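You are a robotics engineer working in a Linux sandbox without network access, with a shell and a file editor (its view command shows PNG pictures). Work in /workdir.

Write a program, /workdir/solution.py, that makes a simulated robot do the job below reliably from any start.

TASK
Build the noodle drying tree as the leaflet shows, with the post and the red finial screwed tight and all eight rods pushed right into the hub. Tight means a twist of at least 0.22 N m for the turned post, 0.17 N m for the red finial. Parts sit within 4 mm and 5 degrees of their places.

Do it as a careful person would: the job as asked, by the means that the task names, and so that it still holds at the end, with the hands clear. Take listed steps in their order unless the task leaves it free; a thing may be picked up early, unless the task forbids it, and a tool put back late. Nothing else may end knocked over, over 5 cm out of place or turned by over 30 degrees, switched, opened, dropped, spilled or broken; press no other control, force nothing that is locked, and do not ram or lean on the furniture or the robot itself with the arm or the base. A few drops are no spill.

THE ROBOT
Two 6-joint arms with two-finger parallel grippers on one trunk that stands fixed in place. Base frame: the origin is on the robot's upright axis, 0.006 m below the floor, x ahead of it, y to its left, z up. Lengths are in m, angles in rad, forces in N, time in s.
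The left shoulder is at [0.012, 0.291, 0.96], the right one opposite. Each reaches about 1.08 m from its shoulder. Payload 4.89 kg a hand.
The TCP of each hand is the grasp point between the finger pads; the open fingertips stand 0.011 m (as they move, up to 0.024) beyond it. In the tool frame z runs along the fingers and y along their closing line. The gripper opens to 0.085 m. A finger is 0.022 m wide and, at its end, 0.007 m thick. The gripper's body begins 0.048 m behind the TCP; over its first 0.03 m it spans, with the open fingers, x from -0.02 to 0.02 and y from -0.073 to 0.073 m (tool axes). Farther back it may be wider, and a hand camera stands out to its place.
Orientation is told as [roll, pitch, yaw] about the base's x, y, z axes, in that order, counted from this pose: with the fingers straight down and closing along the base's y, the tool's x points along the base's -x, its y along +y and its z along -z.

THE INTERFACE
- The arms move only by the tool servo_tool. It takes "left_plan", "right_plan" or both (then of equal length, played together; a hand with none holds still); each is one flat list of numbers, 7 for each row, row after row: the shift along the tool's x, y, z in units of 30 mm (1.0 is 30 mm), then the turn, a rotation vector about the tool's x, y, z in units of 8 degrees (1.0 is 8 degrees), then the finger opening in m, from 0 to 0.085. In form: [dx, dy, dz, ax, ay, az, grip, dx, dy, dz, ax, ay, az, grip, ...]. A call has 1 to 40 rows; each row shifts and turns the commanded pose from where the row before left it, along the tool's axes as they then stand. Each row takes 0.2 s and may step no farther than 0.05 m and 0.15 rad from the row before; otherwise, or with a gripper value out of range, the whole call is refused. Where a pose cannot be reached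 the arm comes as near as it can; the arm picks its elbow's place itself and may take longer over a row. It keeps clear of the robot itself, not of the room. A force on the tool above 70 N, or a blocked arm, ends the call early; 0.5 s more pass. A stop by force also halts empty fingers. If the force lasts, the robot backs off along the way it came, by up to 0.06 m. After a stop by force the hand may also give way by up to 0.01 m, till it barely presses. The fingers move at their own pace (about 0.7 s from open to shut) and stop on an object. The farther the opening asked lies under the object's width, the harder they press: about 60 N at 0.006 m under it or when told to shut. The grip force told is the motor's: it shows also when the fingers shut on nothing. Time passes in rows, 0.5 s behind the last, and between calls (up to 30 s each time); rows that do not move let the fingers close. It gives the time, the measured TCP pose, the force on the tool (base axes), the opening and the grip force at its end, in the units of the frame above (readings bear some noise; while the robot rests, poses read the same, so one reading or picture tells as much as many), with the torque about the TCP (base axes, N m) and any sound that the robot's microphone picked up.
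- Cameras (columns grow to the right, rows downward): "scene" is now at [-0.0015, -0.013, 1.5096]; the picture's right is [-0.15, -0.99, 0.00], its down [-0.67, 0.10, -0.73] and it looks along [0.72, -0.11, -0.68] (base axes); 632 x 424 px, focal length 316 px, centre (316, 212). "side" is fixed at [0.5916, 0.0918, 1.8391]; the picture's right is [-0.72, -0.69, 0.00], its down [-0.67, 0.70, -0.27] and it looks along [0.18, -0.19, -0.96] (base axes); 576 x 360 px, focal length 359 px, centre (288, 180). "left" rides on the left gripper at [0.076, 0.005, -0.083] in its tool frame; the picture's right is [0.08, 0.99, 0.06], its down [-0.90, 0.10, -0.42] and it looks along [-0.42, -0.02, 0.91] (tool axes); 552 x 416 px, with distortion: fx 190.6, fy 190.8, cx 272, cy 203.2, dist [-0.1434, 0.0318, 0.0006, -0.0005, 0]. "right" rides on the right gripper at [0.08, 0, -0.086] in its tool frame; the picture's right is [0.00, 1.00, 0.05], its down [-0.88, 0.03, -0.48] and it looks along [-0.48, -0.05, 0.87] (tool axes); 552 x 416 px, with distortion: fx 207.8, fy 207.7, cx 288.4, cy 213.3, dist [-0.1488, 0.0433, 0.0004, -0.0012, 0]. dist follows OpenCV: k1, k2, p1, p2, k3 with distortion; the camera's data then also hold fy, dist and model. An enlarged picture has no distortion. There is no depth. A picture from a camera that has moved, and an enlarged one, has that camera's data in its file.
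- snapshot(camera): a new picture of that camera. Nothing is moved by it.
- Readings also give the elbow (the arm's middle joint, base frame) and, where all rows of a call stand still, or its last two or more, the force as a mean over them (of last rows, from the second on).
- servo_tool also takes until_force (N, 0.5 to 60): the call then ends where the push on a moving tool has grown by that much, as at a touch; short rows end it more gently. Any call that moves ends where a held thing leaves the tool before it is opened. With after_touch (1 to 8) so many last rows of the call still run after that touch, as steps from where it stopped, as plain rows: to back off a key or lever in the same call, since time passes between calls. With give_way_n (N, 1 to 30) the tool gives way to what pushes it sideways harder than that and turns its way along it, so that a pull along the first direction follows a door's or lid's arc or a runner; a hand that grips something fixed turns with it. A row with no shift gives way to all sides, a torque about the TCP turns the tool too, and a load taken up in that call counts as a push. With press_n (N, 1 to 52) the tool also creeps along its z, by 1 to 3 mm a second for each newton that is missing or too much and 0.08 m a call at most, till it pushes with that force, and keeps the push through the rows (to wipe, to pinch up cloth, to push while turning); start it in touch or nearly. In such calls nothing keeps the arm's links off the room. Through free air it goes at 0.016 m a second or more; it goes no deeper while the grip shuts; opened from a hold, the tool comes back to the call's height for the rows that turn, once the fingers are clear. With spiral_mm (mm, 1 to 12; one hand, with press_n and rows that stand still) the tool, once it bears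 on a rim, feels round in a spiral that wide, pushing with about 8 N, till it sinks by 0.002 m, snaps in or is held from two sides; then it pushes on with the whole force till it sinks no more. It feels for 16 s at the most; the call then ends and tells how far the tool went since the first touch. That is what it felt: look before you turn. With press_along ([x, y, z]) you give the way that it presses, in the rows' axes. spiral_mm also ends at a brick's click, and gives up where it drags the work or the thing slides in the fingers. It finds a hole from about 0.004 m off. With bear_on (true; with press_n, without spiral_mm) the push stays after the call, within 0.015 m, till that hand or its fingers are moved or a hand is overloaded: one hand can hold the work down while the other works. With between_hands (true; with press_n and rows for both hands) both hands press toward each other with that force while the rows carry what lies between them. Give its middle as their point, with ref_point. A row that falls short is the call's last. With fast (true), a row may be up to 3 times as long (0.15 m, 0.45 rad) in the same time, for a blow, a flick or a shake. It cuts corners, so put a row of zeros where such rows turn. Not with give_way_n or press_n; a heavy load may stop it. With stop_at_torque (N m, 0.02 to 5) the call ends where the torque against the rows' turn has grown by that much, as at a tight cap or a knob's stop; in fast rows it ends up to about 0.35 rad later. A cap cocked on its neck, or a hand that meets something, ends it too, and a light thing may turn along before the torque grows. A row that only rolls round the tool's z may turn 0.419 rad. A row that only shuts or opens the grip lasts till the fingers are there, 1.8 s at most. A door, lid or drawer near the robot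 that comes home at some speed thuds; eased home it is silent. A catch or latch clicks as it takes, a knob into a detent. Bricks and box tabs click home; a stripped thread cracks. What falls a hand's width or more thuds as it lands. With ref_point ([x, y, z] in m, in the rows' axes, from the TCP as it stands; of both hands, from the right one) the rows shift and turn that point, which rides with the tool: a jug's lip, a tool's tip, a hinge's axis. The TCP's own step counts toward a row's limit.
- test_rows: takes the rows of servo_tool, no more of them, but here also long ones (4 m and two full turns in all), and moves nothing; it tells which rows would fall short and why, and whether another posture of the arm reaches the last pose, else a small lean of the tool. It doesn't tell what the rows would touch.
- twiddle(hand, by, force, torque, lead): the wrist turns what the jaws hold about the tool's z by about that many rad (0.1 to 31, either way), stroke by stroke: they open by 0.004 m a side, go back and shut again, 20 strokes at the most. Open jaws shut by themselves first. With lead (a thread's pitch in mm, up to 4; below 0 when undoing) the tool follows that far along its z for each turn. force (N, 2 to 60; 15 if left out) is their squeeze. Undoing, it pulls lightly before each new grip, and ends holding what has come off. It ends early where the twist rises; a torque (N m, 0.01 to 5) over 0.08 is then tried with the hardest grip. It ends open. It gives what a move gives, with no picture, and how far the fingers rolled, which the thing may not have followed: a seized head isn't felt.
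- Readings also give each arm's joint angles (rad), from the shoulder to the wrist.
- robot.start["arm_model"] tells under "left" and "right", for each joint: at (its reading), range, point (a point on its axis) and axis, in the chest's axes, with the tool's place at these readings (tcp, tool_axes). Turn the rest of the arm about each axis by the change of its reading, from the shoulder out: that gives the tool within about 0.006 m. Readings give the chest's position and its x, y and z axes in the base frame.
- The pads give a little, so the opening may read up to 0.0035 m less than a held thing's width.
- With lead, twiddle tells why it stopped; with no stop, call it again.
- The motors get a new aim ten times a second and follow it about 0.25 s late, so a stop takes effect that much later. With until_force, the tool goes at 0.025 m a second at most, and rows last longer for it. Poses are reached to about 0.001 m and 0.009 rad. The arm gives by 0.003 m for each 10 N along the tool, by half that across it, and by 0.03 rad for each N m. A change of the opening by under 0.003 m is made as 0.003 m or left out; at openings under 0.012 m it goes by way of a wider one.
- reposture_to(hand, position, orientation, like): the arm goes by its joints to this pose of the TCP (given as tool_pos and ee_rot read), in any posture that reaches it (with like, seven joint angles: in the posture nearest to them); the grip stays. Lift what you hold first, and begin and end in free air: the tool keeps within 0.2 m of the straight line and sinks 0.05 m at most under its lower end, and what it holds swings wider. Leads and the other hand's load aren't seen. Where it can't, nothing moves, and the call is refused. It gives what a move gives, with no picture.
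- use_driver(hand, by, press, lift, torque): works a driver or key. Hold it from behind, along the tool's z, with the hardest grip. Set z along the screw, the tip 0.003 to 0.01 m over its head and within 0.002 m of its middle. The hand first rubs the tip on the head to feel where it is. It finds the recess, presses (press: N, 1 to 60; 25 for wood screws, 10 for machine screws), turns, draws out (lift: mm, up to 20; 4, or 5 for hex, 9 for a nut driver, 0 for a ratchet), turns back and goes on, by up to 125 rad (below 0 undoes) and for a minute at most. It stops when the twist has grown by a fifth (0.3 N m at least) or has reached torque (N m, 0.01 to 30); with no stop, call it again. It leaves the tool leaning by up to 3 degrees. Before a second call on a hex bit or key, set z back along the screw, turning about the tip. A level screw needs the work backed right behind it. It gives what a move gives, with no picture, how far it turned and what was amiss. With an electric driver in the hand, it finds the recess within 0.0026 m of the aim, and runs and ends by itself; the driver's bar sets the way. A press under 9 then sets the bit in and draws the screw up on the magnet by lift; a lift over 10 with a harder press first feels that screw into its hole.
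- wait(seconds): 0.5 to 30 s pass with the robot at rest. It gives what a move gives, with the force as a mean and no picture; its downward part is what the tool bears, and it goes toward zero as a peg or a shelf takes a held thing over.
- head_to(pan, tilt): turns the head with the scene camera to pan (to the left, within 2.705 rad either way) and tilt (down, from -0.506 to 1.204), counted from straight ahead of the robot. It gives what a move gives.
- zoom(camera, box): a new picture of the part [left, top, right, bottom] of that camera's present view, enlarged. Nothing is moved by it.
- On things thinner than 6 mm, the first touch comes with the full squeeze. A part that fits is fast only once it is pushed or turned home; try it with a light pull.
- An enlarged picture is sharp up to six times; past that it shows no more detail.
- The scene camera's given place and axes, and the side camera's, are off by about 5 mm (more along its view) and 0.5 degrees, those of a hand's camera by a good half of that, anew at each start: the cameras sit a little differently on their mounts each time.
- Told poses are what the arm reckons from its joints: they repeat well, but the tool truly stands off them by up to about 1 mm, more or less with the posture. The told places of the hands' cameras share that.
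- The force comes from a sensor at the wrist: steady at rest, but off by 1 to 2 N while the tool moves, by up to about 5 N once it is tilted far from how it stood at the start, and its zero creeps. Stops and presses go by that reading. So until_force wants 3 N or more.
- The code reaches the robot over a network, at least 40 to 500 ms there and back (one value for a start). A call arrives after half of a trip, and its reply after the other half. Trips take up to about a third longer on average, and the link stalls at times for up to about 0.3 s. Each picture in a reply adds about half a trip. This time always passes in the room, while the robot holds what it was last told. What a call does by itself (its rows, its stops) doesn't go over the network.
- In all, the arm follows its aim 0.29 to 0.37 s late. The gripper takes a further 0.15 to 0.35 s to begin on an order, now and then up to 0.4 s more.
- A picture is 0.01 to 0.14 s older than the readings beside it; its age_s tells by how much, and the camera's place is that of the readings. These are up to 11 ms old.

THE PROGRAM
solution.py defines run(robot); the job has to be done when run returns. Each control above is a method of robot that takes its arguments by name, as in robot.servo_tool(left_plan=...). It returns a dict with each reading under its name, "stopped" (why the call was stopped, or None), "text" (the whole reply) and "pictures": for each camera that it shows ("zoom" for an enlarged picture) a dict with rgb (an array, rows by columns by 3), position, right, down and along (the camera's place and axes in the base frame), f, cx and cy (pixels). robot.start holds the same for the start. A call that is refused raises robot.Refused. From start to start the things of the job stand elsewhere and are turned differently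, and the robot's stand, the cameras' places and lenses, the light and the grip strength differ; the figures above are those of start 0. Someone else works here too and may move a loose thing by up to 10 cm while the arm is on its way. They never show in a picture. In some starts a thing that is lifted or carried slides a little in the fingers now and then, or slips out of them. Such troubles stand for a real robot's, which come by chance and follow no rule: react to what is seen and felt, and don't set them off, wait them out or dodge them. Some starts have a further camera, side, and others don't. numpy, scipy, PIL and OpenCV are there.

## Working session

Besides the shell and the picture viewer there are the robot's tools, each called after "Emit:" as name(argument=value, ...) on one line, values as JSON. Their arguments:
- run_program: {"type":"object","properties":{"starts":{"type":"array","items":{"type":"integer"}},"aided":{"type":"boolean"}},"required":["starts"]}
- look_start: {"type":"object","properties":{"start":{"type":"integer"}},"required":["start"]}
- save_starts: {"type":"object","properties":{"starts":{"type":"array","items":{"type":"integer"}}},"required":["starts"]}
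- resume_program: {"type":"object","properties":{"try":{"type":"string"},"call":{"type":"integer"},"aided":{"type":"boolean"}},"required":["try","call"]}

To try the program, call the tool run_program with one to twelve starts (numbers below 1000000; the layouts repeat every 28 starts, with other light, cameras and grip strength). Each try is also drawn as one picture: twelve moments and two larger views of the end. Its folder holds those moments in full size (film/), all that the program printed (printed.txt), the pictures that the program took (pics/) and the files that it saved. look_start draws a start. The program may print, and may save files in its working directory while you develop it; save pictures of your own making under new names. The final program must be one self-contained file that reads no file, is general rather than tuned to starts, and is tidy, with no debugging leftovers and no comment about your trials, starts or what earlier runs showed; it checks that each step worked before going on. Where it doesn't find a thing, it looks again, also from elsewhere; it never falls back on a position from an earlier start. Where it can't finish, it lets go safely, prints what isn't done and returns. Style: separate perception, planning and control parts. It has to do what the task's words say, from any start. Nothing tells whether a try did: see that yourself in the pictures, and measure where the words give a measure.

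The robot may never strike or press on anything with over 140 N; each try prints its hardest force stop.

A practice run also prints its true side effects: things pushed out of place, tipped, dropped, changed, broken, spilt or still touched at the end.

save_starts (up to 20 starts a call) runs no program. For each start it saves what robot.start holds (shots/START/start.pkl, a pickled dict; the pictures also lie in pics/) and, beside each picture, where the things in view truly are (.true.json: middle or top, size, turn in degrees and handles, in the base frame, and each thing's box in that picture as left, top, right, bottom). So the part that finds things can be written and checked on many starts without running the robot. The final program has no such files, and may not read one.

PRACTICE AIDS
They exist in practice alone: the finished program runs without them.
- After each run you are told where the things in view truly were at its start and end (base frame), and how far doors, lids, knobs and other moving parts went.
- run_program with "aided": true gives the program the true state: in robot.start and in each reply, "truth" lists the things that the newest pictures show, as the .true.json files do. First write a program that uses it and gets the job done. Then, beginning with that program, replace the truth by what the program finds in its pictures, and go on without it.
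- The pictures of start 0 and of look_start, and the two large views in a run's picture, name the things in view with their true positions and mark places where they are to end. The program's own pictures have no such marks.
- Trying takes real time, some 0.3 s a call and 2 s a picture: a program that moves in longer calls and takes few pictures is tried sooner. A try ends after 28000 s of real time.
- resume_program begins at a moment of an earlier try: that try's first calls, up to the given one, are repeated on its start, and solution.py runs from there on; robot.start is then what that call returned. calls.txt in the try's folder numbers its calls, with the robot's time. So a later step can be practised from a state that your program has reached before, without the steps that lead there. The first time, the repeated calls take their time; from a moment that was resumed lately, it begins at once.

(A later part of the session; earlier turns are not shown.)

```bash
cd /workdir && cat src/52_skills* src/50_bench*
```

```text
class Hands:
    """Taking, passing, joining and turning parts. Each of these checks itself and raises Trouble if it fails."""

    def __init__(self, bench):
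        self.bench, self.rig, self.planner = bench, bench.rig, bench.planner

    def reach_for(self, part, grip):
        """Brings the open fingers round a part, after a last look at it from close by."""
        bench, rig, hand = self.bench, self.rig, grip.hand
        planned = bench.where(part) @ grip.pose
        rig.asked[hand] = min(grip.width + 0.035, 0.085)
        bench.go(hand, backed(planned, STANDOFF if np.isfinite(self.planner.strain(hand, backed(planned))) else 0.035))
        if part.carrier is None:
            bench.watch_lying(hand, part)
        elif part.carrier in HANDS:
            if fit_widely([(part, bench.look_at(hand, part))], Freedom(part, 0.003, 0.03)) < 0.45:
                raise Trouble(f"the {hand} hand does not see the {part.shape.name} that it is offered")
        else:
            bench.watch_tree(hand)
        pose = bench.where(part) @ grip.pose
        if norm(place(pose) - place(planned)) > 0.007:
            raise Trouble(f"the {part.shape.name} has moved")
        rig.asked[hand] = grip.width + PLAY
        rig.settle(hand, backed(pose, 0.03))
        stop = rig.slide(hand, pose, 0.004, until_force=7)
        note("reach", hand, (place(pose) - place(planned)) * 1000, (place(inverse(pose) @ rig.tools[hand])) * 1000, stop)  #DBG
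        if stop and norm(place(rig.tools[hand]) - place(pose)) > 0.003:
            rig.slide(hand, backed(pose, 0.035))
            raise Trouble(f"the fingers met something beside the {part.shape.name}")

    def close_on(self, part, grip, squeeze=0.008):
        self.rig.set_fingers(grip.hand, grip.width - squeeze)
        note("closed", self.rig.opening(grip.hand) - grip.width, self.rig.reply[grip.hand + "_finger_force"], self.rig.force(grip.hand))  #DBG
        if not -0.0045 < self.rig.opening(grip.hand) - grip.width < 0.004:
            self.let_go(grip.hand, grip.width)
            raise Trouble(f"the {grip.hand} hand did not get hold of the {part.shape.name}")

    def let_go(self, hand, width=None):
        self.rig.set_fingers(hand, (width or self.rig.opening(hand)) + PLAY)
        self.rig.slide(hand, backed(self.rig.tools[hand], 0.04))

    def take(self, part, grip):
        """Takes a part from the table or from the other hand."""
        rig, giver = self.rig, part.carrier
        note("take", part.shape.name, grip.hand, "cost", grip.cost, "at", place(grip.pose), axis(grip.pose), "tool", axis(self.bench.where(part) @ grip.pose))  #DBG
        self.reach_for(part, grip)
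        self.close_on(part, grip)
        part.pose, part.carrier = inverse(grip.pose), grip.hand
        if giver:
            self.let_go(giver)
        else:
            lifted = motion(0.03 * UP) @ backed(rig.tools[grip.hand], 0.003)
            rig.follow(grip.hand, np.concatenate([line(rig.tools[grip.hand], lifted, 0.01), [backed(lifted, 0.02)]]))
        self.bench.watch_held(part)

    def plan_mounting(self, part, sockets):
        """For a part as it now sits in the hand: the cost of mounting it, the socket and the tool's pose there."""
        held = Grasps(inverse(part.pose)[None], np.array([self.rig.opening(part.carrier)]), np.zeros(1))
        costs, indices, poses = self.planner.mounting(part.carrier, part.shape, held, sockets, 72)
        note("mounting cost", costs[0], axis(poses[0]))  #DBG
        return costs[0], sockets[indices[0]], poses[0]

    def fetch(self, part, sockets):
        """Gets a part into a hand that can mount it. Returns the socket and the tool's pose there."""
        if part.carrier is None:
            grip = self.planner.pick(part, sockets)
            if grip.cost > HOPELESS + HANDOVER_COST + 10:
                raise Trouble(f"no hand can get at the {part.shape.name}")
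            self.bench.go_home(OTHER[grip.hand])
            self.take(part, grip)
        for patience in (2, 4, 8, 12):
            cost, socket, pose = self.plan_mounting(part, sockets)
            if cost < HANDOVER_COST + patience:
                self.bench.go_home(OTHER[part.carrier])
                return socket, pose
            offer, grip = self.planner.handover(part, sockets)
            self.bench.go_home(grip.hand)
            self.bench.go(part.carrier, offer)
            self.bench.watch_held(part)
            self.take(part, grip)
        raise Trouble(f"no hand can bring the {part.shape.name} to its place")

    def present(self, part, sockets):
        """Brings a part just before a socket, in line with it. Returns the socket and the tool's pose when home."""
        bench, rig = self.bench, self.rig
        socket, pose = self.fetch(part, sockets)
        hand = part.carrier

        def aim(gap):
            return lined_up(pose, pose @ part.pose, bench.where(socket.base) @ socket.pose @ motion(gap * UP))

        landmark = socket.base if socket.base.shape.name == "hub" else bench.foot
        bench.go(hand, self.planner.vantage(hand, aim(socket.depth + 0.025), landmark))
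        bench.watch_tree(hand)
        for _ in range(3):
            bench.watch_held(part)
            bench.go(hand, aim(socket.depth + 0.014))
            if bench.watch_joint(part, socket) > 0.7:
                break
        rig.settle(hand, aim(socket.depth + 0.004))
        return socket, aim(0)

    def push(self, hand, home, way, force):
        """Pushes toward the tool's home pose till it gets no farther. Returns how far short of home it stops."""
        rig = self.rig
        short = (place(home) - place(rig.tools[hand])) @ way
        for _ in range(6):
            stop = rig.slide(hand, motion(0.005 * way) @ home, 0.0012, until_force=force)
            before, short = short, (place(home) - place(rig.tools[hand])) @ way
            note("push", apply(inverse(frame(place(home), -way, UP + .1 * X)), place(rig.tools[hand])) * 1000, rig.force(hand), bool(stop))  #DBG
            if not stop or before - short < 0.0006:
                break
        return short

    def attach(self, part, socket, gap=0.0):
        """Notes that a held part now sits in a socket, and lets go of it."""
        hand, held = part.carrier, inverse(self.bench.where(socket.base)) @ self.bench.where(part)
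        part.pose = frame(apply(socket.pose, gap * UP), axis(socket.pose), axis(held, 0))
        part.carrier = socket.base
        self.let_go(hand)

    def plug_in(self, part, sockets):
        """Slides a part all the way into one of the sockets. Returns that socket."""
        socket, home = self.present(part, sockets)
        hand, way = part.carrier, -axis(self.bench.where(socket.base) @ socket.pose)
        short = self.push(hand, home, way, 4 - 5 * way[2])
        if short > 0.003:
            self.rig.slide(hand, motion((short - socket.depth - 0.015) * way) @ self.rig.tools[hand], 0.004)
            raise Trouble(f"the {part.shape.name} did not go in")
        self.attach(part, socket)
        return socket

    def start_thread(self, part, socket):
        """Sets a threaded part on, gives it a first turn and tries it with a light pull."""
        rig = self.rig
        socket, home = self.present(part, [socket])
        hand = part.carrier
        short = self.push(hand, home, -UP, 5)
        press = dict(press_n=6, press_along=(-rig.tools[hand][2, :3]).tolist())
        if short > socket.depth - 0.002:
            rig.stay(hand, 3, spiral_mm=3, **press)
            note("spiral", rig.reply["text"][-300:])  #DBG
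        stop = rig.swing(hand, -FIRST_STROKE, place(self.bench.where(part)), step=0.06, **press)
        seated = rig.tools[hand]
        note("first stroke", (place(seated) - place(home))[2] * 1000, rig.force(hand), stop)  #DBG
        for _ in range(2):  # the first pull only takes the press off
            stop = rig.slide(hand, motion(0.015 * UP) @ seated, 0.001, until_force=6)
            note("pull", (place(rig.tools[hand]) - place(seated)) * 1000, rig.force(hand), bool(stop))  #DBG
            if not stop:
                raise Trouble(f"the thread of the {part.shape.name} did not catch")
        self.attach(part, socket, seated[2, 3] - home[2, 3])

    def screw_down(self, part, socket):
        """Turns a started part, stroke by stroke, till it is tight."""
        bench, rig = self.bench, self.rig
        grip, stroke = self.planner.turning(part, (-5.0, -3.0, -2.2, -1.5, -0.9), place(bench.foot.pose))
        note("screw", grip.hand, grip.cost, stroke, grip.width, axis(grip.pose))  #DBG
        if grip.cost > HOPELESS + 10:
            raise Trouble(f"no hand can turn the {part.shape.name}")
        hand = grip.hand
        bench.go_home(OTHER[hand])
        self.reach_for(part, grip)
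        start, centre, tight = bench.where(part) @ grip.pose, place(bench.foot.pose), False
        for _ in range(int(80 / -stroke)):
            rig.settle(hand, start)
            self.close_on(part, grip, squeeze=0.003)
            gripped = rig.tools[hand]
            stop = rig.swing(hand, stroke, centre, PITCH * stroke / (2 * np.pi), stop_at_torque=0.11)
            turn = rig.tools[hand] @ inverse(gripped)
            turned = stroke / 2 + wrap(turn_of(turn)[2] - stroke / 2)
            sunk = min(-PITCH * turned / (2 * np.pi), part.pose[2, 3] - socket.pose[2, 3])
            felt = pivot_offset(turn, centre)
            note("stroke", turned, rig.twist(hand, centre), rig.force(hand), felt * 1000, bool(stop))  #DBG
            part.pose, start, centre = motion(-sunk * UP) @ part.pose, motion(felt - sunk * UP) @ start, centre + felt
            rig.set_fingers(hand, grip.width + PLAY)
            tight = stop and self.tighten(part, grip, centre)
            if tight:
                note("tight, gap left", (part.pose[2, 3] - socket.pose[2, 3]) * 1000)  #DBG
                part.pose = socket.pose
                break
            rig.swing(hand, -stroke / 2 + wrap(turn_of(start @ inverse(rig.tools[hand]))[2] + stroke / 2), centre)
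        self.let_go(hand, grip.width)
        if not tight:
            raise Trouble(f"the {part.shape.name} does not get tight")

    def tighten(self, part, grip, centre):
        """Takes a hard grip, turns on in small steps and opens. Returns whether the twist rose well past tight."""
        rig, hand = self.rig, grip.hand
        slack, twists = rig.twist(hand, centre), []
        self.close_on(part, grip)
        while len(twists) < 40 and max(twists, default=0) < FIRM_TWIST and (len(twists) < 4 or max(twists[-3:]) > 0.06):
            rig.swing(hand, -0.016, centre)
            twists.append(rig.twist(hand, centre) - slack)
        rig.set_fingers(hand, grip.width + PLAY)
        drift = rig.twist(hand, centre) - slack
        note("  twists", np.round(twists, 2), "drift", drift)  #DBG
        return max(twists) - max(drift, 0) > 1.25 * THREADS[part.shape.name]

    def turn_hub(self, rod, grip, angle):
        """Swings the hub round by one of its rods, and then pushes that rod home."""
        bench, rig = self.bench, self.rig
        bench.go_home(OTHER[grip.hand])
        self.reach_for(rod, grip)
        self.close_on(rod, grip)
        if angle:
            start = rig.tools[grip.hand]
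            rig.swing(grip.hand, angle, place(bench.foot.pose), step=0.05)
            rod.carrier.pose = swung(rod.carrier.pose, turn_of(rig.tools[grip.hand] @ inverse(start))[2], np.zeros(3))
            note("hub turned", angle, rig.force(grip.hand))  #DBG
        inward = unit((place(bench.foot.pose) - place(bench.where(rod))) * (1, 1, 0))
        self.push(grip.hand, motion(0.02 * inward) @ rig.tools[grip.hand], inward, 4)
        self.let_go(grip.hand)

    def lay_down(self, part):
        """Lays a held part on a free spot of the table."""
        hand, pose = part.carrier, self.planner.laying(part)
        self.bench.go(hand, motion(0.03 * UP) @ pose)
        self.rig.slide(hand, motion(-0.01 * UP) @ pose, 0.002, until_force=4)
        part.pose, part.carrier = self.bench.where(part), None
        self.let_go(hand)


# ======================================================================================
# The job
# ======================================================================================

class Bench:
    """What is known of the work, and the looking that keeps it true."""

    USUAL_TABLE_HEIGHT = 0.75  # a first guess only; the survey measures it

    def __init__(self, rig):
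        self.rig, self.parts, self.foot = rig, rig.parts, None
        self.table = Table(rig.cameras["scene"], self.USUAL_TABLE_HEIGHT)
        self.planner = Planner(rig, self.table, self.parts)

    def named(self, name):
        return [part for part in self.parts if part.shape.name == name]

    def mounted(self):
        return [part for part in self.parts if isinstance(part.carrier, Part)]

    def where(self, part):
        return part.where(self.rig.tools)

    def go(self, hand, pose):
        self.rig.travel(hand, self.planner.route(hand, pose))

    def go_home(self, *hands):
        for hand in hands:
            if norm(place(self.rig.tools[hand]) - place(self.rig.homes[hand])) > 0.03:
                self.go(hand, self.rig.homes[hand])

    def look_at(self, camera, *parts, border=0.012):
        points = [apply(self.where(part), part.shape.mesh).reshape(-1, 3) for part in parts]
        return self.rig.look(camera, np.concatenate(points), border)

    def survey(self):
        """Calibrates the cameras, finds all parts and maps what else stands on the table."""
        self.parts.clear()
        self.go_home(*HANDS)
        self.foot = self.spot_foot()
        overviews = self.calibrate()
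        self.parts.append(self.foot)
        size = self.foot.shape.size
        self.table.measure(overviews[-1], self.foot.pose[2, 3] - self.foot.shape.half)
        for name, count in (("post", 1), ("hub", 1), ("finial", 1), ("rod", 8)):
            shape = Shape(name, size)
            for part, _ in itertools.islice(self.search(shape, shape.kind.rests[:1], self.viewpoints()), count):
                self.parts.append(part)
            while len(self.named(name)) < count:
                self.parts.append(Part(shape, self.foot.pose))
                self.find_again(self.parts[-1])
        block, post = Shape("block", size), self.named("post")[0]
        for part, _ in itertools.islice(self.search(block, block.kind.rests, ["scene"], place(post.pose), 0.25), 1):
            self.parts.append(part)
        self.table.map_clutter(overviews, self.parts)
        note("survey", size, self.table.height, [(p.shape.name, place(p.pose)) for p in self.parts[:4]], len(self.parts))  #DBG

    def spot_foot(self):
        """Finds the foot while neither its size nor the table's height is known well."""
        for pan in (None, 0.0, 0.4, -0.4):
            if pan is not None:
                self.rig.turn_head(pan)
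            overview, shape = self.rig.look("scene"), Shape("foot", 1.0)
            self.table.measure(overview, self.table.height)
            for pose in guesses(shape, shape.kind.rests, overview, self.table, place(self.table.pose), 0.8, 3):
                foot = Part(shape, pose)
                view = self.look_at("scene", foot, border=0.04)
                if fit([(foot, view)], [Freedom(foot, [0.02, 0.02, 0], 0, pose, 0.05)], 0.016)[0] > 0.55:
                    return foot
        raise Trouble("the foot was not found")

    def lookouts(self):
        """Brings each hand in turn to three places over the table; yields the hand and the place's number."""
        foot = place(self.foot.pose)
        ahead = unit(foot * (1, 1, 0))
        for hand, aside in zip(HANDS, (np.cross(UP, ahead), np.cross(ahead, UP))):
            stations = ((0.3 * aside, 0.0), (0.15 * aside + 0.15 * ahead, 2.5), (0 * aside, -1.5))
            for number, (offset, roll) in enumerate(stations):
                self.go(hand, self.planner.lookout(hand, foot + offset, foot, roll))
                yield hand, number
            self.go_home(hand)

    def viewpoints(self):
        """Yields cameras that overlook the table: the scene camera first, then the hands' from several places."""
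        self.go_home(*HANDS)
        yield "scene"
        for hand, _ in self.lookouts():
            yield hand

    def calibrate(self):
        """Fits the cameras' mounts and the foot's place and size to pictures of the foot and the finger pads.

        Returns the overviews of the table that were taken on the way.
        """
        rig, foot = self.rig, self.foot
        rig.asked = dict.fromkeys(HANDS, 0.085)
        sightings, pads, overviews, freedoms = [], [], [], []
        for hand, number in self.lookouts():
            view = self.look_at(hand, foot, border=0.02)
            sightings.append((foot, view))
            freedoms.append(Freedom(view, 0.0005, 0.0005, view.pose))
            if number == 0:
                balance_white(view, foot)
                pads += [(Part(Pads, np.eye(4), hand), rig.look(hand, apply(rig.tools[hand], (0, y, -0.005)), 0.02))
                         for y in (-0.044, 0.044)]
            overviews.append(rig.look(hand))
        sightings.append((foot, self.look_at("scene", foot, border=0.03)))
        balance_white(sightings[-1][1], foot)
        freedoms += [Freedom(foot, 0.02, 0, foot.pose, 0.05), Freedom(rig.lenses["scene"], [0.003, 0.003, 0.009], 0.006)]
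        freedoms += [Freedom(rig.lenses[hand], [0.002, 0.002, 0.005], 0.003) for hand in HANDS]
        fit(sightings, freedoms, 0.025)
        matches = fit(sightings + pads, freedoms, 0.004)
        note("calibration", np.array(matches))  #DBG
        if np.sum(~(matches > 0.55)) > 1:
            raise Trouble("the pictures of the foot do not agree")
        self.foot = Part(Shape("foot", norm(axis(foot.pose))), motion(place(foot.pose)))
        return overviews + [rig.look("scene")]

    def search(self, shape, rests, cameras, centre=None, radius=0.8):
        """Yields lying parts of this shape that are not known yet, each with the picture that shows it."""
        def known(pose, view):
            return any(coincide(shape, pose, other, view) for other in self.parts if not other.lost)

        centre = place(self.table.pose) if centre is None else centre
        for camera in cameras:
            overview = self.rig.look(camera)
            poses = (pose for pose in guesses(shape, rests, overview, self.table, centre, radius, 60)
                     if not known(pose, overview))
            for pose in itertools.islice(poses, 14 if shape.name == "rod" else 3 + len(rests)):
                view = self.look_at(camera, Part(shape, pose), border=0.06)
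                for part in recognise(shape, rests, view, self.table, place(pose), 0.05):
                    if not known(part.pose, view):
                        yield part, view

    def find_again(self, part):
        """Looks for a part that is not where it was, and fixes its pose from two sides."""
        part.lost = True
        for found, first in self.search(part.shape, part.shape.kind.rests, self.viewpoints()):
            spot = place(found.pose)
            hand = HANDS[int(spot[1] < 0)]
            if first.lens is self.rig.lenses["scene"]:
                self.go(hand, self.planner.lookout(hand, spot + np.sign(spot[1]) * 0.15 * Y, spot, 0.0))
                second = self.look_at(hand, found, border=0.04)
                self.go_home(hand)
            else:
                second = self.look_at("scene", found, border=0.04)
            freedom = Freedom(found, [0.002, 0.002, 0.02], [0.1, 0.1, 0.03], frame(spot, spot - first.eye, X))
            match = fit_widely([(found, first), (found, second)], freedom)
            note("found again?", part.shape.name, place(found.pose), axis(found.pose), match)  #DBG
            if match > 0.65:
                part.pose, part.lost = found.pose, False
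                return
        raise Trouble(f"the {part.shape.name} was not found")

    def watch_lying(self, hand, part):
        """Measures a part on the table, and its neighbours, with a hand's camera."""
        view, before = self.rig.look(hand), part.pose
        match = fit_widely([(part, view)], lying_freedom(part))
        note("lying", part.shape.name, match, (place(part.pose) - place(before)) * 1000)  #DBG
        if match < 0.55:
            part.lost = True
            raise Trouble(f"the {part.shape.name} is not where it was")

    def held_freedom(self, part, share=1.0):
        """A held part can slide along the pads and pivot between them."""
        return Freedom(part, [0.006 * share, 0.0005, 0.004 * share], [0.012, 0.12 * share, 0.012], motion(0.012 * UP))

    def watch_held(self, part):
        """Measures how a part sits in the hand."""
        hand, before = part.carrier, part.pose
        match = fit_widely([(part, self.look_at(hand, part, border=0.02))], self.held_freedom(part))
        note("held", part.shape.name, match, (place(part.pose) - place(before)) * 1000, turn_of(part.pose @ inverse(before)))  #DBG
        if match < 0.45:
            part.pose = before
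            raise Trouble(f"the {part.shape.name} is not seen in the {hand} hand")

    def tree_freedoms(self, shift, spin):
        """The tree can slide on the table, and the hub can spin on the post."""
        freedoms = [Freedom(self.foot, [shift, shift, 0.001], 0, self.foot.pose)]
        return freedoms + [Freedom(part, 0, [0, 0, spin]) for part in self.mounted() if part.shape.name == "hub"]

    def watch_tree(self, hand):
        """Measures the tree, as far as it is built, with a hand's camera."""
        trunk = [self.foot] + [part for part in self.mounted() if part.shape.name in ("post", "hub")]
        view, before = self.look_at(hand, *trunk), self.foot.pose
        matches = fit([(part, view) for part in trunk], self.tree_freedoms(0.004, 0.15), 0.01)
        note("tree", np.array(matches), (place(self.foot.pose) - place(before)) * 1000)  #DBG
        if not np.any(matches > 0.6):
            self.foot.pose = before
            raise Trouble("the tree is not where it was")

    def watch_joint(self, part, socket):
        """Measures a held part against the part that it is about to go into, from two sides. Returns the match."""
        hand, before = part.carrier, (self.where(part), self.where(socket.base))
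        views = [self.look_at(camera, part, socket.base) for camera in (hand, "scene")]
        sightings = [(seen, view) for seen in (part, socket.base) for view in views]
        others = self.tree_freedoms(0.001, 0.03) + [Freedom(views[1], 0.002, 0, views[1].pose)]
        fit(sightings[2:], others, 0.004)
        others = self.tree_freedoms(0.0005, 0.01) + [Freedom(views[1], 0.0005, 0, views[1].pose)]
        fit_widely(sightings[:2], self.held_freedom(part))
        matches = fit(sightings, [self.held_freedom(part, 0.3)] + others, 0.002)
        note("joint", matches, *[(place(self.where(p)) - place(b)) * 1000 for p, b in zip((part, socket.base), before)], turn_of(self.where(part) @ inverse(before[0])))  #DBG
        return np.nanmin(np.r_[matches[:2], mean_match(matches[:2])])

    def gap(self, part, home, views):
        """Measures how far a mounted part stands out of its home."""
        tilt = 0.04 if part.shape.name == "rod" else 0.005
        freedom = Freedom(part, [0.0003, 0.0003, 0.005], [tilt, tilt, 0], home @ motion(-part.shape.half * UP))
        match = fit_widely([(part, view) for view in views], freedom)
        gap = (place(part.pose) - place(home)) @ axis(home)
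        note("gap", part.shape.name, match, gap * 1000, axis(self.where(part))[2])  #DBG
        return gap if match > 0.4 else None
```

```bash
cd /workdir && cat src/00_head.py src/05_parts.py src/40_rig.py
```

```text
"""Builds the noodle drying tree: post into foot, hub on post, finial on top, eight rods in the hub.

The file has five parts: geometry, perception (pictures to poses), planning (poses to motions),
control (motions to robot calls) and the job, which ties them together step by step.
Poses are 4 x 4 matrices in the base frame; lengths are in m and angles in rad.
"""
import copy
import itertools
from collections import namedtuple
from contextlib import contextmanager
from functools import cached_property, lru_cache, partial

import cv2
import numpy as np
from scipy import ndimage
from scipy.sparse.csgraph import dijkstra
from scipy.spatial import cKDTree
from scipy.spatial.transform import Rotation

HANDS = ("left", "right")
OTHER = {"left": "right", "right": "left"}


class Trouble(Exception):
    """A step did not work; the message says why."""


# ======================================================================================
# Geometry
# ======================================================================================

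X, Y, UP = np.eye(3)


def unit(v):
    v = np.asarray(v, float)
    return v / np.maximum(np.linalg.norm(v, axis=-1, keepdims=True), 1e-12)


def norm(v):
    return np.linalg.norm(v, axis=-1)


def heading(angle):
    """The level direction at this angle from the base's x axis."""
    return np.stack([np.cos(angle), np.sin(angle), np.zeros_like(angle, float)], -1)


def bearing(v):
    return np.arctan2(v[..., 1], v[..., 0])


def wrap(angle, period=2 * np.pi):
    return (angle + period / 2) % period - period / 2


def frame(origin, z, x):
    """Poses with the given z axes, and x axes as near to the given ones as can be."""
    origin, z, x = np.broadcast_arrays(np.asarray(origin, float), unit(z), np.asarray(x, float))
    y = unit(np.cross(z, x))
    pose = np.zeros(origin.shape[:-1] + (4, 4))
    pose[..., :3, :] = np.stack([np.cross(y, z), y, z, origin], -1)
    pose[..., 3, 3] = 1
    return pose


def motion(shift=(0, 0, 0), turn=(0, 0, 0), about=(0, 0, 0)):
    """Rigid motions: a turn (rotation vector) about a point, then a shift."""
    shift, turn, about = np.broadcast_arrays(*(np.asarray(a, float) for a in (shift, turn, about)))
    shape = shift.shape[:-1]
    pose = np.zeros(shape + (4, 4))
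    pose[..., :3, :3] = Rotation.from_rotvec(turn.reshape(-1, 3).copy()).as_matrix().reshape(shape + (3, 3))
    pose[..., :3, 3] = shift + about - np.einsum("...ij,...j->...i", pose[..., :3, :3], about)
    pose[..., 3, 3] = 1
    return pose


def inverse(pose):
    return np.linalg.inv(pose)


def apply(pose, points):
    """Points, given in the axes of one pose, in the outer frame."""
    return np.asarray(points) @ pose[:3, :3].T + pose[:3, 3]


def place(pose):
    return pose[..., :3, 3]


def axis(pose, index=2):
    return pose[..., :3, index]


def turn_of(pose):
    return Rotation.from_matrix(pose[..., :3, :3]).as_rotvec()


def turn_between(a, b):
    """The smallest turn that takes direction a to direction b."""
    normal = np.cross(a, b)
    return unit(normal) * np.arctan2(norm(normal), np.sum(a * b, -1))[..., None]


def pivot_offset(turn, guess):
    """How far the upright axis of a turn lies from a guess; damped where the turn is too small to tell."""
    slopes = np.eye(2) - turn[:2, :2]
    return np.r_[np.linalg.solve(slopes.T @ slopes + 0.5 * np.eye(2), slopes.T @ (apply(turn, guess) - guess)[:2]), 0]


def line(start, end, step, turn_step=0.1):
    """Poses along the straight way from one pose to another, without the first."""
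    shift, turn = place(end) - place(start), turn_of(end @ inverse(start))
    count = max(1, int(np.ceil(max(norm(shift) / step, norm(turn) / turn_step))))
    share = np.arange(1, count + 1)[:, None] / count
    return motion(share * shift, share * turn, place(start)) @ start


def combinations(*ranges):
    """Every combination of the values, as one flat array for each range."""
    return [grid.ravel() for grid in np.meshgrid(*ranges, indexing="ij")]


def ramp(value, zero, one):
    """Goes from 0 to 1 as the value goes from `zero` to `one`."""
    return np.clip((value - zero) / (one - zero), 0, 1)


def moved(poses, balls):
    """Balls (x, y, z, radius), given in the axes of the poses, in the outer frame."""
    centres = balls[..., :3] @ np.swapaxes(poses[..., :3, :3], -1, -2) + place(poses)[..., None, :]
    return np.concatenate([centres, np.broadcast_to(balls[..., 3:], centres.shape[:-1] + (1,))], -1)


# ======================================================================================
# The kit
# ======================================================================================

# All figures are in mm and degrees, for a kit of size 1. Rings are (height, radius) from bottom to top.
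# Pinches are the heights where fingers can hold the part. Rests are the ways it can lie on the table
# or in its rack: (tilt of its axis, height of its middle).
Kind = namedtuple("Kind", "colour sides rings pinches rests")
KINDS = {
    "foot": Kind("white", 96, [(0, 92), (4, 95), (26, 95), (30, 91)], [], [(0, 15)]),
    "post": Kind("beech", 32,
                 [(0, 3.5), (12, 3.5), (12, 20), (21.5, 20), (30, 13.3), (38, 16.2), (45, 15), (151, 15),
                  (159, 18), (166.8, 18), (166.8, 9), (209, 9), (210.3, 7.7), (210.3, 3.5), (222, 3.5)],
                 [17, 58, 70, 82, 94, 106, 120, 136, 163, 182, 192], [(90.8, 18.8)]),
    "hub": Kind("walnut", 8, [(0, 43.9), (26, 43.9), (26, 18.8), (44, 18.8)], [35],
                [(0, 22), (180, 22), (90, 44), (144, 29)]),
    "finial": Kind("red", 32, [(0, 11.3), (6, 11.3), (11.4, 19), (23, 19), (28, 17), (30, 4)], [17.5],
                   [(0, 15), (90, 19), (180, 15)]),
    "rod": Kind("beech", 24, [(0, 4.1), (2.6, 6), (167.4, 6), (170, 4.1)], [85, 100, 157], [(90, 24), (90, 6)]),
    "block": Kind("oak", 4, [(0, 40), (24, 40)], [], [(0, 12), (90, 40)]),
}
THREADS = {"post": 0.22, "finial": 0.17}  # the twist that counts as tight, in N m
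FIRM_TWIST = 0.34  # what both are tightened to
PITCH = 0.00125


class Shape:
    """A turned, square or eight-sided body round the z axis, with its middle at the origin."""

    def __init__(self, name, size):
        self.name, self.size, self.kind = name, size, KINDS[name]
        self.colour = self.kind.colour
        rings = np.array(self.kind.rings) * size / 1000
        self.half = rings[-1, 0] / 2
        self.heights, self.radii = rings[:, 0] - self.half, rings[:, 1]
        self.radius = self.radii.max()
        self.extent = np.hypot(self.heights, self.radii).max()
        step = 2 * np.pi / self.kind.sides
        corners = heading((np.arange(self.kind.sides) + 0.5) * step) / np.cos(step / 2)
        self.mesh = (np.pad(self.radii, 1)[:, None, None] * corners
                     + np.pad(self.heights, 1, "edge")[:, None, None] * UP)
        onward = np.roll(self.mesh, -1, 1)
        self.normals = np.cross(onward[1:] - self.mesh[:-1], self.mesh[1:] - onward[:-1])

    def level(self, millimetres):
        """The z coordinate of a height as given in the table of kinds."""
        return np.asarray(millimetres) * self.size / 1000 - self.half

    def radius_at(self, z):
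        return np.interp(z, self.heights, self.radii, 0, 0)

    def off_axis(self, points):
        x, y = np.abs(points[..., 0]), np.abs(points[..., 1])
        if self.kind.sides > 8:
            return np.hypot(x, y)
        return np.maximum(np.maximum(x, y), (x + y) / np.sqrt(2) * (self.kind.sides == 8))

    @cached_property
    def balls(self):
        """A chain of balls that stands in for the body."""
        z = np.linspace(-1, 1, int(self.half / self.radius) + 1) * max(self.half - self.radius, 0)
        return np.c_[z[:, None] * UP, np.full_like(z, self.radius)]

    @cached_property
    def distances(self):
        """Signed distance to the surface, by distance from the axis and height, in steps of half a mm."""
        off_axis, z = np.meshgrid(np.arange(0, 0.25, 0.0005), np.arange(-0.25, 0.25, 0.0005), indexing="ij")
        solid = off_axis < self.radius_at(z)
        return 0.0005 * (ndimage.distance_transform_edt(~solid) - ndimage.distance_transform_edt(solid) + solid - 0.5)

    def distance(self, points):
        row = np.minimum(self.off_axis(points) / 0.0005 + 0.5, 499).astype(int)
        return self.distances[row, np.clip(points[..., 2] / 0.0005 + 500.5, 0, 999).astype(int)]

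    def hides(self, points, eye):
        """Which of the points lie inside the body, or behind it as seen from the eye."""
        rays = unit(points - eye)
        near = norm(np.cross(rays, eye)) < 1.2 * self.extent
        depths = np.arange(-self.extent, self.extent, 0.005)[:, None] - rays[near] @ eye
        depths = np.clip(depths, 0, norm(points[near] - eye))
        near[near] = np.any(self.distance(eye + depths[..., None] * rays[near]) < -0.0004, 0)
        return near

    def outline(self, eye, count):
        """Points on the outer contour as seen from the eye, and their outward directions."""
        lit = (np.sum(self.normals * (eye - self.mesh[:-1]), -1) > 0).astype(int)
        sense = np.concatenate([lit[1:] - lit[:-1], lit - np.roll(lit, 1, 1)])
        starts = np.concatenate([self.mesh[1:-1], self.mesh[1:]])[sense != 0]
        spans = np.concatenate([np.roll(self.mesh, -1, 1)[1:-1], self.mesh[:-1]])[sense != 0] - starts
        points, outward = along_edges(starts, spans, np.cross(spans, unit(eye - starts)) * sense[sense != 0, None], count)
        depths = np.geomspace(0.001, 2 * self.extent, 16)
        sight = points + 0.0007 * outward + np.r_[depths, -depths][:, None, None] * unit(eye - points)
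        outer = np.all(self.off_axis(sight) >= self.radius_at(sight[..., 2]), 0)
        return points[outer], outward[outer]


class Pads:
    """The straight edges of both finger pads of a fully open hand, in its tool frame."""

    colour = "black"

    @staticmethod
    def outline(eye, count):
        edges = []
        for side in (-1, 1):
            edges += [((-0.011, side * 0.0426, -0.02), 0.025 * UP, -X),
                      ((0.011, side * 0.044, -0.02), 0.025 * UP, X),
                      ((-0.007, side * 0.0426, 0.0113), 0.014 * X, UP)]
        starts, spans, outward = np.array(edges).transpose(1, 0, 2)
        across = unit(np.cross(spans, eye - starts))
        return along_edges(starts, spans, across * np.sign(np.sum(across * outward, -1))[:, None], count)


def along_edges(starts, spans, outward, count):
    """Points spread over edges in proportion to the lengths of their outward vectors."""
    ends = np.r_[0, np.cumsum(norm(outward))]
    at = np.interp((np.arange(count) + 0.5) / count * ends[-1], ends, np.arange(len(ends)))
    edge = at.astype(int)
    return starts[edge] + (at - edge)[:, None] * spans[edge], unit(outward[edge])


class Part:
    """A shape with its pose in the frame of what carries it: a hand (by name), another part, or the base."""

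    def __init__(self, shape, pose, carrier=None):
        self.shape, self.pose, self.carrier = shape, pose, carrier
        self.lost = False

    def where(self, tools):
        if self.carrier is None:
            return self.pose
        return (tools[self.carrier] if self.carrier in HANDS else self.carrier.where(tools)) @ self.pose


# ======================================================================================
# Control
# ======================================================================================

class Rig:
    """The robot: its readings, its moves and its cameras."""

    def __init__(self, robot, parts):
        self.robot, self.parts, start = robot, parts, robot.start
        self.arms = {hand: Arm(hand, start["arm_model"][hand], np.array(start["chest position"])) for hand in HANDS}
        self.homes = {hand: frame(self.arms[hand].base * (1, 0.9, 1) + (0.4, 0, 0.25), -UP, -X) for hand in HANDS}
        self.read(start)
        self.aims, self.checks = dict(self.tools), dict.fromkeys(HANDS, 1)
        self.asked = {hand: min(self.opening(hand), 0.085) for hand in HANDS}
        self.lenses = {camera: Lens() for camera in ("scene", *HANDS)}
        self.cameras = {camera: View(start["pictures"][camera], lens) for camera, lens in self.lenses.items()}
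        self.mounts = {hand: inverse(self.tools[hand]) @ self.cameras[hand].pose for hand in HANDS}

    def read(self, reply):
        self.reply = reply
        self.tools = {hand: motion(reply[hand + "_tool_pos"],
                                   Rotation.from_euler("xyz", reply[hand + "_ee_rot"]).as_rotvec())
                      @ frame(np.zeros(3), -UP, -X) for hand in HANDS}

    def opening(self, hand):
        return self.reply[hand + "_opening"]

    def force(self, hand):
        return np.array(self.reply[hand + "_ft_force"])

    def twist(self, hand, centre):
        """The torque on the hand about the upright line through a centre."""
        return (self.reply[hand + "_moment"] + np.cross(place(self.tools[hand]) - centre, self.force(hand)))[2]

    def posture(self, hand):
        return self.arms[hand].solve(self.tools[hand], strict=False)

    def balls(self, hand, poses=None, opening=None):
        """Balls that stand in for an arm: as it is now, or with its tool at given poses."""
        if poses is None:
            poses, opening = self.tools[hand], self.opening(hand)
        gripper = gripper_balls(opening, place(backed(self.mounts[hand], 0.02)))
        return np.concatenate([moved(poses, gripper), self.arms[hand].balls(self.arms[hand].solve(poses, False))], -2)

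    @contextmanager
    def imagined_home(self, hand):
        """Lets plans be made as if this hand had gone home already."""
        tools = self.tools
        self.tools = {**tools, hand: self.homes[hand]}
        try:
            yield
        finally:
            self.tools = tools

    def preview(self, camera, tool=None):
        """The geometry of a camera's whole picture: now, or with its hand at a given pose."""
        view = copy.copy(self.cameras[camera])
        view.parts, view.tools = self.parts, self.tools if tool is None else {**self.tools, camera: tool}
        view.balls = np.concatenate([self.balls(hand, view.tools[hand], self.opening(hand)) for hand in HANDS])
        if camera in HANDS:
            view.pose = view.tools[camera] @ self.mounts[camera]
        return view

    def look(self, camera, points=None, border=0.012):
        """A new picture: the whole view, or an enlargement that frames the points."""
        view = self.preview(camera)
        if points is None:
            picture = self.robot.snapshot(camera=camera)["pictures"][camera]
        else:
            pixels = view.project(np.reshape(points, (-1, 1, 3)) + border * np.r_[np.eye(3), -np.eye(3)])
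            low, high = np.clip([pixels.min((0, 1)), pixels.max((0, 1))], 0, view.size)
            size = view.size * np.clip(np.max((high - low) / view.size), 1 / 6, 1)
            low = np.clip((low + high - size) / 2, 0, view.size - size)
            picture = self.robot.zoom(camera=camera, box=[int(x) for x in np.r_[low, low + size]])["pictures"]["zoom"]
        return View(picture, view.lens, view.tools, view.balls, view.parts)

    def turn_head(self, pan):
        self.read(self.robot.head_to(pan=pan, tilt=self.reply["head pan, tilt"][1]))
        self.cameras["scene"] = self.look("scene")

    def follow(self, hand, poses, **options):
        """Leads the tool through the poses, one to a row. Returns why it stopped early, or None.

        Rows count from the commanded pose, the aim, which the robot does not tell; it is reckoned along here.
        """
        for chunk in np.array_split(poses, -(-len(poses) // 40)):
            way = np.concatenate([[self.aims[hand]], chunk])
            steps = inverse(way[:-1]) @ chunk
            rows = np.c_[place(steps) / 0.03, turn_of(steps) / np.radians(8), np.full(len(steps), self.asked[hand])]
            self.read(self.robot.servo_tool(**{hand + "_plan": rows.ravel().tolist()}, **options))
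            stop, self.aims[hand] = self.reply["stopped"], chunk[-1]
            if stop and "row's line" in stop:
                way = np.concatenate([way[:1]] + [line(start, end, 0.0002) for start, end in zip(way, chunk)])
                self.aims[hand] = way[np.argmin(norm(place(way) - place(self.tools[hand])))]
            elif stop or "press_n" in options:
                self.aims[hand], self.checks[hand] = self.tools[hand], 0
            if stop:
                return stop
        return None

    def check_aim(self, hand):
        """In free air the tool scatters round its aim, so the mean of their differences corrects the reckoning."""
        aim, tool = self.aims[hand], self.tools[hand]
        self.checks[hand] = min(self.checks[hand] + 1, 4) if norm(place(tool) - place(aim)) < 0.002 else 1
        self.aims[hand] = motion((place(tool) - place(aim)) / self.checks[hand],
                                 turn_of(tool @ inverse(aim)) / self.checks[hand], place(aim)) @ aim

    def stay(self, hand, rows, **options):
        return self.follow(hand, np.array([self.aims[hand]] * rows), **options)

    def set_fingers(self, hand, opening):
        self.asked[hand] = float(np.clip(opening, 0, 0.085))
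        self.stay(hand, 3)

    def travel(self, hand, postures):
        """Goes through free air from posture to posture."""
        legs = [sweep(self.arms[hand], start, end) for start, end in zip(postures, postures[1:])]
        stop = self.follow(hand, np.concatenate([np.concatenate([leg, leg[-1:]]) for leg in legs]))
        if stop:
            raise Trouble(f"the {hand} hand was stopped on its way: {stop}")
        self.check_aim(hand)

    def slide(self, hand, pose, step=0.015, **options):
        """Goes straight to a pose. Returns why it stopped early, or None."""
        return self.follow(hand, line(self.aims[hand], pose, step), **options)

    def settle(self, hand, pose):
        """Goes gently and straight to a pose in free air."""
        for _ in range(3):
            stop = self.follow(hand, np.concatenate([line(self.aims[hand], pose, 0.008, 0.05), [pose]]))
            if stop:
                raise Trouble(f"the {hand} hand was stopped on its way: {stop}")
            self.check_aim(hand)
            if self.checks[hand] > 1:
                break

    def swing(self, hand, angle, centre, rise=0.0, step=0.14, **options):
        """Turns the tool about the upright line through a centre while it rises. Returns why it stopped, or None."""
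        share = np.r_[np.linspace(0, 1, int(abs(angle) / step) + 2)[1:], 1, 1]
        return self.follow(hand, motion(share[:, None] * rise * UP) @ swung(self.tools[hand], share * angle, centre),
                           **options)
```

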